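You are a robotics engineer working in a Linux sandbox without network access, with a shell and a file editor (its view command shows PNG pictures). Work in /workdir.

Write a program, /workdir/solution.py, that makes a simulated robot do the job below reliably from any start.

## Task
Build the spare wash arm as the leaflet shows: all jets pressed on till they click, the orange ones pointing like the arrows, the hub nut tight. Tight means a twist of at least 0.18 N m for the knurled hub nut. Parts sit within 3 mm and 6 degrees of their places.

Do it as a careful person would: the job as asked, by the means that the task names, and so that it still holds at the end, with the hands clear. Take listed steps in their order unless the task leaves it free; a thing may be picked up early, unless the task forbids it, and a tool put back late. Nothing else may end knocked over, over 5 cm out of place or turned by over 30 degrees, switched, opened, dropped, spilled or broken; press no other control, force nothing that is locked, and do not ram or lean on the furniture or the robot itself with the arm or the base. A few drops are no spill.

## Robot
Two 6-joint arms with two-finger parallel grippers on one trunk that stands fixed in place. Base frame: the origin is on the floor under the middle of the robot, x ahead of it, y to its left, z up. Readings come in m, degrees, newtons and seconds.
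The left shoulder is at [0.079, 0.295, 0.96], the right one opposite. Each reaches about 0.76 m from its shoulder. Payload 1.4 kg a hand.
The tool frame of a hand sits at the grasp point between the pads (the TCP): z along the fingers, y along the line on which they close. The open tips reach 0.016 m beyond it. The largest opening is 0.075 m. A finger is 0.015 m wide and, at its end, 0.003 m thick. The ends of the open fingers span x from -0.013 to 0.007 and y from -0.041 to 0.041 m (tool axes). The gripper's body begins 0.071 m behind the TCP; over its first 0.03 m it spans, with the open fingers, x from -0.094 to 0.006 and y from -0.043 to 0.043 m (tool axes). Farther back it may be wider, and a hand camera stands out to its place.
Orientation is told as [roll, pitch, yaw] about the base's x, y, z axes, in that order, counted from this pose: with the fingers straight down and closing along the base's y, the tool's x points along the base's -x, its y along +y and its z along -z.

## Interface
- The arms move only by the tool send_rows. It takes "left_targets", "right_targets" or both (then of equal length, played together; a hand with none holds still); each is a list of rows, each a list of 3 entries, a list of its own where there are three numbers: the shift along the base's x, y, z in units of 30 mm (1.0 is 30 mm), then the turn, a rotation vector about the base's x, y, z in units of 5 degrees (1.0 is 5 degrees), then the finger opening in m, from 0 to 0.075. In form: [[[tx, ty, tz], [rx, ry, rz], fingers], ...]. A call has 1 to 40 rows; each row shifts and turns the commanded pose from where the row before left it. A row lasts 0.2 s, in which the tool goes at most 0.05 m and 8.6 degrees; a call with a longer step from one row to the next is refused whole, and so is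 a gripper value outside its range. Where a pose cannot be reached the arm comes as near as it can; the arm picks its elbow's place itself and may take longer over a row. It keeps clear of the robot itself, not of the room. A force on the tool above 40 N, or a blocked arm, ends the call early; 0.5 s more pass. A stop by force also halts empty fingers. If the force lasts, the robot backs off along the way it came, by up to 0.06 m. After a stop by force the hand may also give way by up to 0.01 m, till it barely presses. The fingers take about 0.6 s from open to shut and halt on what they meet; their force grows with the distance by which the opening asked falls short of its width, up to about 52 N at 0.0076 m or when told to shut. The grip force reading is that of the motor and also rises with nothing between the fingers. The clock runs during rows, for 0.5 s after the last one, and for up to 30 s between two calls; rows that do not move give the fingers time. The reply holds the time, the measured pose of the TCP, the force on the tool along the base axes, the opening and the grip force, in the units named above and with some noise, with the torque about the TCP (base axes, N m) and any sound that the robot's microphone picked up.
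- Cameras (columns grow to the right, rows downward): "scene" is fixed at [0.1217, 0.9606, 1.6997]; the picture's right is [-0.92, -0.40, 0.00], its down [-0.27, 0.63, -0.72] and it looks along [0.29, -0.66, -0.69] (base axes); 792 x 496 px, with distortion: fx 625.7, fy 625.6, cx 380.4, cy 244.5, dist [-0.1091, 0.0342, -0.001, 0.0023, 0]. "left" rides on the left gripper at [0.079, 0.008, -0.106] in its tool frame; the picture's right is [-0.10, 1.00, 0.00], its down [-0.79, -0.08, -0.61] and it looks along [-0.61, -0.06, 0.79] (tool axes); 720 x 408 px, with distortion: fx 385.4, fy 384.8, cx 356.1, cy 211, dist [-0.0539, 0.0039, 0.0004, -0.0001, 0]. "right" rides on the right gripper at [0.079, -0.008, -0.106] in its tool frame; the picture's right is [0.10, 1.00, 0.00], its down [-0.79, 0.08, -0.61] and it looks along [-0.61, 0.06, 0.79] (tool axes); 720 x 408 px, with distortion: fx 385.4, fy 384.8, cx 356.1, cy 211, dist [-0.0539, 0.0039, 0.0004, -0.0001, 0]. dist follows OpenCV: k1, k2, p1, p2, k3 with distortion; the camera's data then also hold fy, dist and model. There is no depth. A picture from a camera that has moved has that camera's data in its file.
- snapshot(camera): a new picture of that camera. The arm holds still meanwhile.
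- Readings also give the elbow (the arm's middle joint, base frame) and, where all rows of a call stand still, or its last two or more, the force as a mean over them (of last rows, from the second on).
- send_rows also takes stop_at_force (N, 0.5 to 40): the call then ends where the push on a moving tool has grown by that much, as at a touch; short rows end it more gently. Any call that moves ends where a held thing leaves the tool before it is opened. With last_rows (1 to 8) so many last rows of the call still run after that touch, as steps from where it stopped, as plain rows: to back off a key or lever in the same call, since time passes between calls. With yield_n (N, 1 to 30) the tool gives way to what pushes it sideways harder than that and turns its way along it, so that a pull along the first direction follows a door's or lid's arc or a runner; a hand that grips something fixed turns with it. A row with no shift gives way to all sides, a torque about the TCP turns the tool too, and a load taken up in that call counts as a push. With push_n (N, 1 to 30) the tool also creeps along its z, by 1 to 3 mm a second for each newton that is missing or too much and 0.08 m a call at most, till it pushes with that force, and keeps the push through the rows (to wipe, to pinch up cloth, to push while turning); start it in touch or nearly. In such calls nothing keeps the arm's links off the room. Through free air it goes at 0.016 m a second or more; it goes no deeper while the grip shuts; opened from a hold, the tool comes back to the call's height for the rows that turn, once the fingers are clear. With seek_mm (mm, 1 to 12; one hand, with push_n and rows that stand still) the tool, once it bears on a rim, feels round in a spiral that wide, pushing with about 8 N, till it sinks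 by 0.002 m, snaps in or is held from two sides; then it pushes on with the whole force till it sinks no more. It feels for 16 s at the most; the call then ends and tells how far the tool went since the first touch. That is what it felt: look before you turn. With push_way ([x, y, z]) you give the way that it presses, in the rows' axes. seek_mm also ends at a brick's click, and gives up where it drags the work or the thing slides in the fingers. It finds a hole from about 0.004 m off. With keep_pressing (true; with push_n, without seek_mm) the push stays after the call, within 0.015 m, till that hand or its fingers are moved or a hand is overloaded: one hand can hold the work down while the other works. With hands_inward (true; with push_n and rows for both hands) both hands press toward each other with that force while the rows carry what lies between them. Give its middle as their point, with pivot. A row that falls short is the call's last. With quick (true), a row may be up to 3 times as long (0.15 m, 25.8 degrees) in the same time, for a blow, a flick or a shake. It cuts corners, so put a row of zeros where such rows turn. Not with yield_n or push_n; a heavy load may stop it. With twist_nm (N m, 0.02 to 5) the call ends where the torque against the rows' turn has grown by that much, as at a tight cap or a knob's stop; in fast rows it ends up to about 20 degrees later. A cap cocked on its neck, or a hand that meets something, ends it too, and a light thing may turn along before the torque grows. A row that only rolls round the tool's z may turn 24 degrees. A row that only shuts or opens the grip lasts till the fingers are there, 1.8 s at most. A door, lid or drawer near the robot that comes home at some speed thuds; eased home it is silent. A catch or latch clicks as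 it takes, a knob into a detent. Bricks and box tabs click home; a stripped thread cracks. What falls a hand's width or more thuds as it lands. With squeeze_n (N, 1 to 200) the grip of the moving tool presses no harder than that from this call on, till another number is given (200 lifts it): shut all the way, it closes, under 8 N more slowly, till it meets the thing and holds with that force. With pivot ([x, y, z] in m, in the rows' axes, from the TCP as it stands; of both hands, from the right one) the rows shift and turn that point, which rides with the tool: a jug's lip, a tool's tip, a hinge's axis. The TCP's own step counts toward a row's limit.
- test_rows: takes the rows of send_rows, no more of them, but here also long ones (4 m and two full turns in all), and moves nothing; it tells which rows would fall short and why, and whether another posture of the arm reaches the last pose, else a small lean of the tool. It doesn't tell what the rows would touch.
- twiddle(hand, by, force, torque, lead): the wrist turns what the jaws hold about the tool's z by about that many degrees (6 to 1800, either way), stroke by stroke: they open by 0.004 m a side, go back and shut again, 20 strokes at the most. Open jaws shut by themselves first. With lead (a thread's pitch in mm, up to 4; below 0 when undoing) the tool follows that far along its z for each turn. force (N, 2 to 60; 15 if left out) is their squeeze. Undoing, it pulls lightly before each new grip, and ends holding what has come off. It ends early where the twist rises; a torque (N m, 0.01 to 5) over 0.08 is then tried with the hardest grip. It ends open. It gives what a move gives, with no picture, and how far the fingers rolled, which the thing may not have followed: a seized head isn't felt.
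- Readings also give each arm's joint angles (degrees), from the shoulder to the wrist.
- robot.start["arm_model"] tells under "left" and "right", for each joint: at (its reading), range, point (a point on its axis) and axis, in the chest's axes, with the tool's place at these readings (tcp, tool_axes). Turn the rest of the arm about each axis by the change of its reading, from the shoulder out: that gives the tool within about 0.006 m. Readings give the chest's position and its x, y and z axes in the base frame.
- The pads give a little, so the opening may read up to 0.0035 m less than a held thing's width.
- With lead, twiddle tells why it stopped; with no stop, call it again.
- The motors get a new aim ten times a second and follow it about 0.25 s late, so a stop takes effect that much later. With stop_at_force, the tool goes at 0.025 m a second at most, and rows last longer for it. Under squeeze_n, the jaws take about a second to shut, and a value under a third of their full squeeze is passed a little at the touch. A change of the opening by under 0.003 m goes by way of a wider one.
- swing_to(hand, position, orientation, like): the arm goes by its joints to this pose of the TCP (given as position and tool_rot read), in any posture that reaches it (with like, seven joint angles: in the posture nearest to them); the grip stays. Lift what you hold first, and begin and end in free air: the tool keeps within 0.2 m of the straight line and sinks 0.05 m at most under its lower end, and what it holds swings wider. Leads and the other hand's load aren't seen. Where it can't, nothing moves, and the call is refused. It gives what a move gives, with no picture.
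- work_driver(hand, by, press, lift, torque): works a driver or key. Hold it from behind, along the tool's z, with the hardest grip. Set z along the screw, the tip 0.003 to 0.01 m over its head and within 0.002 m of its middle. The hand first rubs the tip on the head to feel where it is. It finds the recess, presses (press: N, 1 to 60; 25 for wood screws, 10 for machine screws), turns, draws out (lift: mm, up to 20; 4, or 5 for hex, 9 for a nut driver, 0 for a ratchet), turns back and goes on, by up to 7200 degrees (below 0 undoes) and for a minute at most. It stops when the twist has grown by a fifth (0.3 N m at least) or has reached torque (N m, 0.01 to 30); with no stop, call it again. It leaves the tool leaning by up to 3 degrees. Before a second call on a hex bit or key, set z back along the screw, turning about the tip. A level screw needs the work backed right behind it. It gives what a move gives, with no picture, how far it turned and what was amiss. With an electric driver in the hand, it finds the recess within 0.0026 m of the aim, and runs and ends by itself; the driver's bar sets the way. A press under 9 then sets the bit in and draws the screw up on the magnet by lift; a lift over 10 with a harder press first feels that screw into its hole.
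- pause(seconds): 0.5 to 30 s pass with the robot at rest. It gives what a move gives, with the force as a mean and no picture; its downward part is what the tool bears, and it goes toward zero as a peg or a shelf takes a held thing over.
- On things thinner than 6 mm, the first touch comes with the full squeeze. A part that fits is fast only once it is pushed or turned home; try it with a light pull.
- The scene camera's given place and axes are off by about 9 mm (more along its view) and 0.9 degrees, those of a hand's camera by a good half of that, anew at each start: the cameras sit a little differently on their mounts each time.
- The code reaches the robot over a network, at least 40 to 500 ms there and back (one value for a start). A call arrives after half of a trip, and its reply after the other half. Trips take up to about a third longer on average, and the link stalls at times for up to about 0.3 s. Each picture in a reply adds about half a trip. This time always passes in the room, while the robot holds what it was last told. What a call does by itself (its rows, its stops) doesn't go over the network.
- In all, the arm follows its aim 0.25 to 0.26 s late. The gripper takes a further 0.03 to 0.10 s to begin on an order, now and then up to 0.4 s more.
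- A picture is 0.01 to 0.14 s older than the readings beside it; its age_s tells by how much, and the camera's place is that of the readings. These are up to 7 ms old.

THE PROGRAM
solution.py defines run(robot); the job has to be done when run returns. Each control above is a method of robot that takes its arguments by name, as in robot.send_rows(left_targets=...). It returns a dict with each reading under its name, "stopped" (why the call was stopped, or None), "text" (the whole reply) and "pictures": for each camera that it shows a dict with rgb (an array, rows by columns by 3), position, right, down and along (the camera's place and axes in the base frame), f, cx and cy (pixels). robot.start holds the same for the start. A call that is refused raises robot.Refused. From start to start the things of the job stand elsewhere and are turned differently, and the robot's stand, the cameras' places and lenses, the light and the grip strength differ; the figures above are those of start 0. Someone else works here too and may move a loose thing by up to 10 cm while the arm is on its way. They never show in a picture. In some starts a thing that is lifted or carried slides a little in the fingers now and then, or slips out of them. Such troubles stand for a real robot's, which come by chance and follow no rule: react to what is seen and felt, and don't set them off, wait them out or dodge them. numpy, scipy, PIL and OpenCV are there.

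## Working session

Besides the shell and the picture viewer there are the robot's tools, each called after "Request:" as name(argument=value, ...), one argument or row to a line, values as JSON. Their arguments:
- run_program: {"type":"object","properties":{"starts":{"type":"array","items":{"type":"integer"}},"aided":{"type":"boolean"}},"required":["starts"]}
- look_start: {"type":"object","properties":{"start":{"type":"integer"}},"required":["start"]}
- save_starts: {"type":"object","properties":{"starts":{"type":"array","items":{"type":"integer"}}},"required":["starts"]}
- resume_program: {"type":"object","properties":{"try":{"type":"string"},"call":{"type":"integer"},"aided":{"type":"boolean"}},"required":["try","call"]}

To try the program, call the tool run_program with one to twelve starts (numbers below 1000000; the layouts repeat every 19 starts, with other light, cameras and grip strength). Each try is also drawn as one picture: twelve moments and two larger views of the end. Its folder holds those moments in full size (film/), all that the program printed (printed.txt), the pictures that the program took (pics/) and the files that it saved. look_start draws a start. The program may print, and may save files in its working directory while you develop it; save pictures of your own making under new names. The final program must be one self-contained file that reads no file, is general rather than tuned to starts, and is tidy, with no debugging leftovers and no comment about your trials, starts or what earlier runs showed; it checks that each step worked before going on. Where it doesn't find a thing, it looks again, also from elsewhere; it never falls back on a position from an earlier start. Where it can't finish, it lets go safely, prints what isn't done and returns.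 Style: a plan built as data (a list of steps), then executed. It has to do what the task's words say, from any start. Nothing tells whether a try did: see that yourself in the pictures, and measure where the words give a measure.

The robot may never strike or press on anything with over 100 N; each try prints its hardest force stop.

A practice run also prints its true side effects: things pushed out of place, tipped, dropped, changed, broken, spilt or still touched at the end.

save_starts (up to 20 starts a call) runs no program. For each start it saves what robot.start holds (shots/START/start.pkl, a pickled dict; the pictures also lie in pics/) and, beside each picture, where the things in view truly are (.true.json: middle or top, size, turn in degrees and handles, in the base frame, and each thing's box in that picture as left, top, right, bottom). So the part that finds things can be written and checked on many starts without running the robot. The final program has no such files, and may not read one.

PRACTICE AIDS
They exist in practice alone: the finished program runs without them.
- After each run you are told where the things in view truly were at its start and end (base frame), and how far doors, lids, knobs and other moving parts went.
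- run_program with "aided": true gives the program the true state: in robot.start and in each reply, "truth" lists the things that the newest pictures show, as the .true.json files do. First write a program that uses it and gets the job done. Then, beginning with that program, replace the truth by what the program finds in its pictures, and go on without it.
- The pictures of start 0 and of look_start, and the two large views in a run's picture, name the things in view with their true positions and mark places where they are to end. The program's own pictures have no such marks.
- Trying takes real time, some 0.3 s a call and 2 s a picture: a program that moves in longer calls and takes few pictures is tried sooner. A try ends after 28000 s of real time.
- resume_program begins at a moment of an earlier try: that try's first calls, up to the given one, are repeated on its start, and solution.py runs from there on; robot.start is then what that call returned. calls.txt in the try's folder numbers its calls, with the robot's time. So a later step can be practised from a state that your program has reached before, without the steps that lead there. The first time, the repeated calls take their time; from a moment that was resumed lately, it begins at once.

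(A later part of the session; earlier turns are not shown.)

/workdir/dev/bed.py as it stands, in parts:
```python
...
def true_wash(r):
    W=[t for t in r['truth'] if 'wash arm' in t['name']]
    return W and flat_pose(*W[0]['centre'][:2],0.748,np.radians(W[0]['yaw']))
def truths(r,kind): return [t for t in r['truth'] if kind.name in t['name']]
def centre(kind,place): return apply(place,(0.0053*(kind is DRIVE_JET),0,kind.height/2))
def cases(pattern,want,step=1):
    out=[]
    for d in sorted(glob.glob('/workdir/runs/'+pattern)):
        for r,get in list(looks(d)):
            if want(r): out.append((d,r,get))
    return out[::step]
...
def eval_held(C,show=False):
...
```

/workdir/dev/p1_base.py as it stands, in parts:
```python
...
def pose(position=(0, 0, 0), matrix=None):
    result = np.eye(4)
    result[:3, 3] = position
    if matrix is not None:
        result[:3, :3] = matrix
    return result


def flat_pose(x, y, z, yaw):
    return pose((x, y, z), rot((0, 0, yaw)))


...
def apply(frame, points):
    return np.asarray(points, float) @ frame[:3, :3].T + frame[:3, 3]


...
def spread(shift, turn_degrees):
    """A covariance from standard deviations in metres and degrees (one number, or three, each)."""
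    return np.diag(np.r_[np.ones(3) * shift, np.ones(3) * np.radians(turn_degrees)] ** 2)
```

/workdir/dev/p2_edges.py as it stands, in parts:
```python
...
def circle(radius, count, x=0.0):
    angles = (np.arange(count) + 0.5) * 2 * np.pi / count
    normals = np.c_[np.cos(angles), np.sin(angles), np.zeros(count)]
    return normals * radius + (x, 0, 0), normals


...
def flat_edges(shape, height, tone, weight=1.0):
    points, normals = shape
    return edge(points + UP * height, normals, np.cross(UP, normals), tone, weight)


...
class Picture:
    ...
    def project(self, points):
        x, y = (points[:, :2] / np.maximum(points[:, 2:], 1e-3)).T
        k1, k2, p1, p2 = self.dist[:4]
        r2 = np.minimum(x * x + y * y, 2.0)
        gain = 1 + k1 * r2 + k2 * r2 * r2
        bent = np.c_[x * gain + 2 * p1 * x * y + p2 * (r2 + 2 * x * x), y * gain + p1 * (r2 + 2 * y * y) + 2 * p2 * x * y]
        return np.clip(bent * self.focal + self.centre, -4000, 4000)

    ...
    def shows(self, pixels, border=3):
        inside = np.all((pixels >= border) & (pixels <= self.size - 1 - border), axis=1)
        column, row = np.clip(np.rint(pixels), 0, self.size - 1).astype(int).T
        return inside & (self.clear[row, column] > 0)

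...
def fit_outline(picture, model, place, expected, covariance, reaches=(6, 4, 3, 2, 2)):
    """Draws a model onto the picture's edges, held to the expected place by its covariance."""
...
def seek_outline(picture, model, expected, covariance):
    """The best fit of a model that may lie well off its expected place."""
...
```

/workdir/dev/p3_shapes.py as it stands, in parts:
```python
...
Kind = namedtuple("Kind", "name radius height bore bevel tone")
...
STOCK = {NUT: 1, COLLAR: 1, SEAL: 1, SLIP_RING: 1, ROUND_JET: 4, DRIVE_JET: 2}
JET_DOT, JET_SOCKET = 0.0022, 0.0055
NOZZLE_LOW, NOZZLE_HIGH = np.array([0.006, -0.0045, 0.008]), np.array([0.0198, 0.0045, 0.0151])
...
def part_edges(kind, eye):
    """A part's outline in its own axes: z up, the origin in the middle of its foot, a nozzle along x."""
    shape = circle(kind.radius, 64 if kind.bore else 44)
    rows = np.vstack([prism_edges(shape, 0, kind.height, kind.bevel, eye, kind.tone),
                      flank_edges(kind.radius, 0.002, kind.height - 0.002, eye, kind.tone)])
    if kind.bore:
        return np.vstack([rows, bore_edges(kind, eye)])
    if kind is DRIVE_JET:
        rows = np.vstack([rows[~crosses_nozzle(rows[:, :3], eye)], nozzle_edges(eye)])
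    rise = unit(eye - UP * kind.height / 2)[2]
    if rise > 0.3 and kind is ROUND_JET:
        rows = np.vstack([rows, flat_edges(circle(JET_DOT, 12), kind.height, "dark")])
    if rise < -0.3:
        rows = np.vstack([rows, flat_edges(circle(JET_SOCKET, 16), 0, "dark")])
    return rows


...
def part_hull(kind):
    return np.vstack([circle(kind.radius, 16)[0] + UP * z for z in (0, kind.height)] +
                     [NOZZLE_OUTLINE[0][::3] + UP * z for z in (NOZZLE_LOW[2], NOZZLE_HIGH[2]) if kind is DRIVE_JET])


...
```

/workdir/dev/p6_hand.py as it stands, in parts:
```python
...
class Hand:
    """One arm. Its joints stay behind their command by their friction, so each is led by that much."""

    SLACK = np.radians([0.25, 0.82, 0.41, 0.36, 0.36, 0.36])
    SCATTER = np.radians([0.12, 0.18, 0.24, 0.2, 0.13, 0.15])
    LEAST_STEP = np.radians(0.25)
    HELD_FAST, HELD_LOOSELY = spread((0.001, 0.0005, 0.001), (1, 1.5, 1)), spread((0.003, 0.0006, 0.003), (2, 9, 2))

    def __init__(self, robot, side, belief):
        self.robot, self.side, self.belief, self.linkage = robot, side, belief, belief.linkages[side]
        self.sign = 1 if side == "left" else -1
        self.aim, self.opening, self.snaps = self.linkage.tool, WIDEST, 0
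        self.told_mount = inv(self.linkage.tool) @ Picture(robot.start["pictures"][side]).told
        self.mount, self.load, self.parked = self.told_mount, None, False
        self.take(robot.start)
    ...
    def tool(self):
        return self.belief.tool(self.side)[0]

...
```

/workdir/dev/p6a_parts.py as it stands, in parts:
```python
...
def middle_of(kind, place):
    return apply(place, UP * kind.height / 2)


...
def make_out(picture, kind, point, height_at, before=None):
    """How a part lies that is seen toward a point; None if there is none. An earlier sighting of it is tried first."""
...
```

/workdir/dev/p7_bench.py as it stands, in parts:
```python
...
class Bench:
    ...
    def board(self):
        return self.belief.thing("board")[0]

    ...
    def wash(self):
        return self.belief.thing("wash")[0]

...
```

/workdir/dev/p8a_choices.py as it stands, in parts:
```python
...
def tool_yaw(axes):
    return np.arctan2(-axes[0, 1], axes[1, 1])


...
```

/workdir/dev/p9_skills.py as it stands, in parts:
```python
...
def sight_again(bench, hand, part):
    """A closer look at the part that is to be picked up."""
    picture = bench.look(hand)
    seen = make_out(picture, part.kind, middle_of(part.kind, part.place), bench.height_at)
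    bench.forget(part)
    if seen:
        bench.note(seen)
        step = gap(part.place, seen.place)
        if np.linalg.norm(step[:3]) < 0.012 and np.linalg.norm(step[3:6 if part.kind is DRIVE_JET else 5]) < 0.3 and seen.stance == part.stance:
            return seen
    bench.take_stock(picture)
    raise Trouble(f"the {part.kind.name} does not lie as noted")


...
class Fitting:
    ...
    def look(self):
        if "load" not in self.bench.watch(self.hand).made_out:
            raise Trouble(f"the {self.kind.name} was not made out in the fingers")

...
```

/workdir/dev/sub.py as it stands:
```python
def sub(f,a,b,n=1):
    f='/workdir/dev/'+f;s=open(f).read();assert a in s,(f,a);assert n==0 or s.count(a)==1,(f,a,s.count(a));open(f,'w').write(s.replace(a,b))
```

```bash
cd /workdir/dev; python - <<'E'
from sub import sub
sub('p3_shapes.py','JET_DOT, JET_SOCKET = 0.0022, 0.0055','JET_DOT, JET_DOT_TOP, JET_SOCKET = 0.0021, 0.0168, 0.0055')
sub('p3_shapes.py','flat_edges(circle(JET_DOT, 12), kind.height, "dark")','flat_edges(circle(JET_DOT, 12), JET_DOT_TOP, "dark")')
sub('p6_hand.py','spread((0.001, 0.0005, 0.001), (1, 1.5, 1))','spread((0.0008, 0.0005, 0.0006), (0.6, 0.6, 0.6))')
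sub('p9_skills.py','make_out(picture, part.kind, middle_of(part.kind, part.place), bench.height_at)','make_out(picture, part.kind, middle_of(part.kind, part.place), bench.height_at, part)')
E
cat > t33.py <<'E'
exec(open('/workdir/dev/bed.py').read())
D=[]
for d,r,get in cases('018_*',lambda r:r['n']>5 and ('sight_again' in r['caller'] or 'watch' in r['caller']),2):
    b,h=get();p=b.look(h);B=[t for t in r['truth'] if 'board' in t['name']]
    if not B: continue
    B=b.board@inv(flat_pose(*B[0]['centre'][:2],0.748,np.radians(B[0]['yaw'])))
    for t in truths(r,ROUND_JET):
        if t['tilt'] or t['centre'][2]>0.773 or h.load and h.load.kind is ROUND_JET: continue
        pl=inv(p.camera)@B@flat_pose(*t['centre'],0)@pose((0,0,-0.008))
        if pl[2,3]<0.22 and p.shows(p.project(apply(pl,part_hull(ROUND_JET)))).all():
            f=seek_outline(p,partial(part_edges,ROUND_JET),pl,spread((0.0015,0.0015,0.0005),(0.2,0.2,1)));D.append((p,f.place))
print(len(D))
def score(v):
    global ROUND_JET,JET_DOT,JET_DOT_TOP
    ROUND_JET=Kind("round jet", v[0], v[1], 0.0, v[2], "blue");JET_DOT,JET_DOT_TOP=v[3:5]
    return np.mean([fit_outline(p,partial(part_edges,ROUND_JET),pl,pl,spread((0.001,0.001,0.0002),(0.1,0.1,1)),(3,2,2)).support for p,pl in D])
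v=np.array([9.5,16,1.2,2.1,16.8])/1e3;s=score(v);print(s,score(np.array([9.5,16,1.2,2.2,16])/1e3))
for it,st in enumerate((4,4,2,2,1)):
    for i in range(5):
        for sg in(1,-1):
            w=v.copy();w[i]+=sg*st*1e-4;t=score(w)
            if t>s: v,s=w,t;break
    print(v*1e3,s)
E
python t33.py & python - <<'E'
exec(open('/workdir/dev/bed.py').read())
eval_held(cases('018_*',held),True)
E
wait
```

```text
   8_start3 101 round jet [ 1.1   0.56 -2.02  3.45  0.    1.  ] 0
round jet       43 mean [ 0.04  0.13 -0.8   0.08  0.    1.  ] sd [0.76 0.37 0.7  0.8  0.  ] max [1.62 0.77 2.02 3.45 0.  ]
drive jet       32 mean [ 0.07  0.1  -0.33 -0.12  0.44  1.  ] sd [1.11 0.34 0.45 0.44 0.62] max [1.91 0.82 1.23 0.98 1.92]
slip ring       9 mean [ 0.9  -0.07 -0.22 -0.06  0.    1.  ] sd [0.46 0.48 0.27 0.34 0.  ] max [1.64 0.89 0.59 0.65 0.  ]
bearing collar  6 mean [ 0.64 -0.12 -1.2  -0.1   0.    1.  ] sd [0.18 0.14 0.41 0.45 0.  ] max [0.81 0.3  1.75 0.64 0.  ]
hub seal        8 mean [ 1.21  0.28 -1.   -0.07  0.    1.  ] sd [0.49 0.25 0.32 0.39 0.  ] max [1.93 0.71 1.33 0.66 0.  ]
hub nut         3 mean [ 0.12 -0.15 -0.08 -0.23  0.    1.  ] sd [0.21 0.14 0.18 0.29 0.  ] max [0.38 0.29 0.34 0.58 0.  ]
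109
0.9371378825706717 0.8539915151412265
[ 9.5 16.   1.2  2.1 16.8] 0.9371378825706717
[ 9.5 16.   1.2  2.1 16.8] 0.9371378825706717
[ 9.3 16.2  1.   2.1 17. ] 0.9590152630763594
[ 9.3 16.2  1.   2.1 17. ] 0.9590152630763594
[ 9.3 16.2  1.1  2.  16.9] 0.961637924855782
```

```bash
cd /workdir/dev; cat > t34.py <<'E'
exec(open('/workdir/dev/bed.py').read())
if len(sys.argv)>1:
    ROUND_JET=Kind("round jet", .0093, .0162, 0.0, .0011, "blue");JET_DOT,JET_DOT_TOP=.002,.0169;STOCK={(ROUND_JET if k.name=='round jet' else k):v for k,v in STOCK.items()}
for d,r,get in cases('018_*',held):
    b,h=get();p=b.look(h);k=h.load.kind;W=true_wash(r)
    if not len(W) or 'wash' not in p.made_out or k.bore: continue
    est=inv(b.wash)@h.tool@h.load.place;c=centre(k,est)
    T=min(truths(r,k),key=lambda t:np.linalg.norm(apply(inv(W),t['centre'])-c),default=None)
    e=rot((0,0,-tool_yaw(h.tool)))@b.wash[:3,:3]@(c-apply(inv(W),T['centre']))*1e3
    if c[2]<0.04 and (k is ROUND_JET or len(sys.argv)==1): print(d[-8:],r['n'],h.side[0],k.name[0],'x',round(c[0]*1e3),'z',round(c[2]*1e3),'t',round(np.degrees(np.arcsin(-h.tool[2,0]))),'noz',round(h.load.place[0,0],1),e,gap(h.load.grasped,h.load.place)[:3]*1e3)
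print(r['truth'][0])
E
python t34.py > /tmp/a.txt & python t34.py 1 > /tmp/b.txt; wait; cat /tmp/a.txt; echo; cut -c1-75 /tmp/b.txt
```

```text
_start11 122 l r x -65 z 38 t 24 noz -0.9 [ 0.3   0.74 -0.66] [0.38 0.07 0.29]
_start11 190 r r x 117 z 39 t 20 noz -0.8 [ 0.66  0.71 -0.09] [0.69 0.34 0.21]
_start11 237 l d x -175 z 39 t 19 noz -0.9 [-1.84  0.28  0.53] [0.19 0.1  0.47]
_start11 298 r d x 175 z 40 t 21 noz 0.9 [ 1.91  0.11 -0.34] [1.18 0.13 1.11]
_start11 322 r d x 175 z 39 t 22 noz 0.9 [0.37 0.12 0.4 ] [1.19 0.07 1.13]
8_start3 134 r r x 119 z 36 t 20 noz -0.9 [ 0.37  0.   -1.26] [ 0.17 -0.07  0.04]
8_start3 192 r d x 175 z 38 t 16 noz 0.9 [-0.19  0.24 -0.28] [0.3  0.12 0.96]
8_start4 116 l r x 67 z 39 t 23 noz -0.6 [-0.38 -0.28 -0.37] [ 0.43 -0.33  0.53]
8_start4 143 r r x 117 z 40 t 14 noz -0.9 [ 0.46  0.53 -1.2 ] [1.14 0.72 1.21]
8_start4 180 l d x -176 z 40 t 0 noz -1.0 [-0.55 -0.4  -0.17] [0.9  0.04 0.5 ]
8_start4 224 r d x 174 z 38 t 16 noz 0.9 [-0.66  0.14 -0.67] [ 0.34 -0.09  0.33]
8_start4 235 r d x 175 z 39 t 9 noz 0.9 [ 0.58 -0.23 -0.21] [ 0.42 -0.05  0.4 ]
{'name': 'drive jet', 'centre': [0.491, -0.059, 0.772], 'size': [0.019, 0.03, 0.016], 'yaw': -93.0, 'tilt': 0, 'foot_top_z': [0.764, 0.78]}

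_start11 122 l r x -65 z 38 t 24 noz -0.9 [ 0.5   0.85 -0.55] [0.24 0.13 0.
_start11 190 r r x 117 z 39 t 20 noz -0.8 [0.5  0.72 0.04] [0.56 0.26 0.19]
8_start3 134 r r x 119 z 36 t 20 noz -0.9 [ 0.29 -0.03 -1.19] [ 0.04 -0.06 
8_start4 116 l r x 67 z 39 t 23 noz -0.6 [-0.55 -0.28 -0.28] [ 0.31 -0.2   
{'name': 'drive jet', 'centre': [0.491, -0.059, 0.772], 'size': [0.019, 0.0
```

```bash
cd /workdir/runs/018_start4; cat printed.txt | tail -5; grep -n "calls" log.txt; sed -n '/put on the hub nut/,$p' log.txt | cut -c1-200
```

```text
40 the round jet sits badly in the fingers
201 the drive jet sits badly in the fingers
The hub nut holds 0.50 N m.
end 441 calls 97 pics 1257 s real 95 cpu; votes 21581
1:look round with the left hand [0 calls 0s cpu 0]
16:look round with the right hand [13 calls 24s cpu 9]
31:bring the pegs within reach [26 calls 46s cpu 14]
32:press on round jet 1 [26 calls 46s cpu 14]
61:press on round jet 2 [74 calls 118s cpu 21]
85:press on round jet 3 [101 calls 157s cpu 24]
108:press on round jet 4 [128 calls 196s cpu 29]
142:press on drive jet 1 [165 calls 253s cpu 34]
164:press on drive jet 2 [191 calls 294s cpu 39]
206:bring the hub within reach [246 calls 384s cpu 51]
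209:put on the slip ring [259 calls 413s cpu 57]
228:put on the bearing collar [281 calls 449s cpu 61]
250:put on the hub seal [308 calls 490s cpu 66]
272:put on the hub nut [334 calls 530s cpu 71]
291:tighten the hub nut [359 calls 568s cpu 76]
304:take the hands away [440 calls 782s cpu 95]
put on the hub nut [334 calls 530s cpu 71]
  pick 334 left hub nut flat 0.90 [294.45 -20.04 748.55] h-0 cost 0.2 y-50 t5 -> y-30 t5 False
      fit 336 board 0.65 32 1.8
    width 0.0408
         345 ['go'] [ -0.94   2.03  46.89  -0.22  -0.36 109.18] F [-2.   0.7  0.5]
      look 346 [ -0.55   2.24  47.74  -0.55  -1.64 109.2 ] true ['[-1.0 2.0 100] y211 T1']
         347 ['line'] [ -0.64   0.05  31.39  -0.17  -0.03 109.49] F [0.  0.7 0.4]
      look 348 [ -1.03   0.03  31.02  -0.09  -0.14 109.47] true ['[-1.0 0.0 83] y211 T1']
         349 ['trim'] [  0.01   0.17  25.7   -0.25   0.16 110.54] F [-1.1  0.5 -0.7]
         350 ['trim'] [  0.38   0.54  22.24  -0.32   0.18 110.55] F [-0.7  0.8 -0.2]
      look 351 [  0.16   0.58  22.11  -0.12   0.48 110.53] true ['[0.0 1.0 74] y212 T1']
    lined 351 [  0.16   0.58  22.11  -0.12   0.48 110.53] inhand [ 0.39 -0.46  1.1  -0.84 -0.47  0.  ]
         352 ['trim'] [  0.86   1.53  15.68  -0.15   0.47 110.87] F [-0.2  0.8 -0.2]
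         353 ['lean_on'] [  0.7    0.78  10.16  -0.27   0.81 110.84] F [-0.7  0.5 -0.3]
         354 ['lean_on'] [  0.77   0.83   9.73  -0.28   0.84 110.93] F [0.7 0.  3.5]
         355 ['lean_on'] [  0.81   0.91   9.24  -0.28   0.84 110.93] F [1.8 0.1 6.1]
    pressed True [ 0.91 -0.81  9.24] y-28 t3 110.9 F 6.1
         356 ['relax'] [  0.74   0.81   9.93  -0.28   0.84 110.89] F [-0.5  0.3  0.1]
    inspect 359 hub nut [-0.03  0.09 -0.03  0.16  0.06  0.  ] 53.2 ['[0.0 0.0 61] y212 T0']
tighten the hub nut [359 calls 568s cpu 76]
    inspect 361 hub nut [0.59 0.13 0.79 0.01 0.18 0.  ] 53.2 ['[0.0 0.0 61] y212 T0']
    inspect 370 hub nut [ 0.32  0.12 -1.84  0.21  0.31 -0.  ] 54.0 ['[0.0 0.0 60] y45 T0']
    inspect 378 hub nut [ 0.29  0.1  -1.32  0.24  0.11 -0.  ] 52.2 ['[0.0 0.0 58] y236 T0']
    inspect 386 hub nut [ 0.34  0.09 -1.38  0.1   0.23  0.  ] 50.9 ['[0.0 0.0 57] y66 T0']
    settle 2.2
    inspect 398 hub nut [ 0.29  0.15 -1.51  0.02  0.19  0.  ] 49.5 ['[0.0 0.0 55] y258 T0']
    inspect 406 hub nut [ 0.34  0.05 -1.08  0.1   0.26  0.  ] 48.0 ['[-0.0 0.0 54] y89 T0']
    settle 1.6
    inspect 418 hub nut [ 0.19  0.15 -1.77  0.12  0.06  0.  ] 46.9 ['[0.0 0.0 52] y-81 T0']
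      > 426 stopped in row 16 (left hand): the torque grew by the amount asked; the commanded pose is now the measured one
    wind 0.5
    inspect 440 hub nut [-0.17 -0.35 -0.31  0.32 -0.05 -0.  ] 45.1 ['[0.0 0.0 52] y199 T0']
take the hands away [440 calls 782s cpu 95]
```

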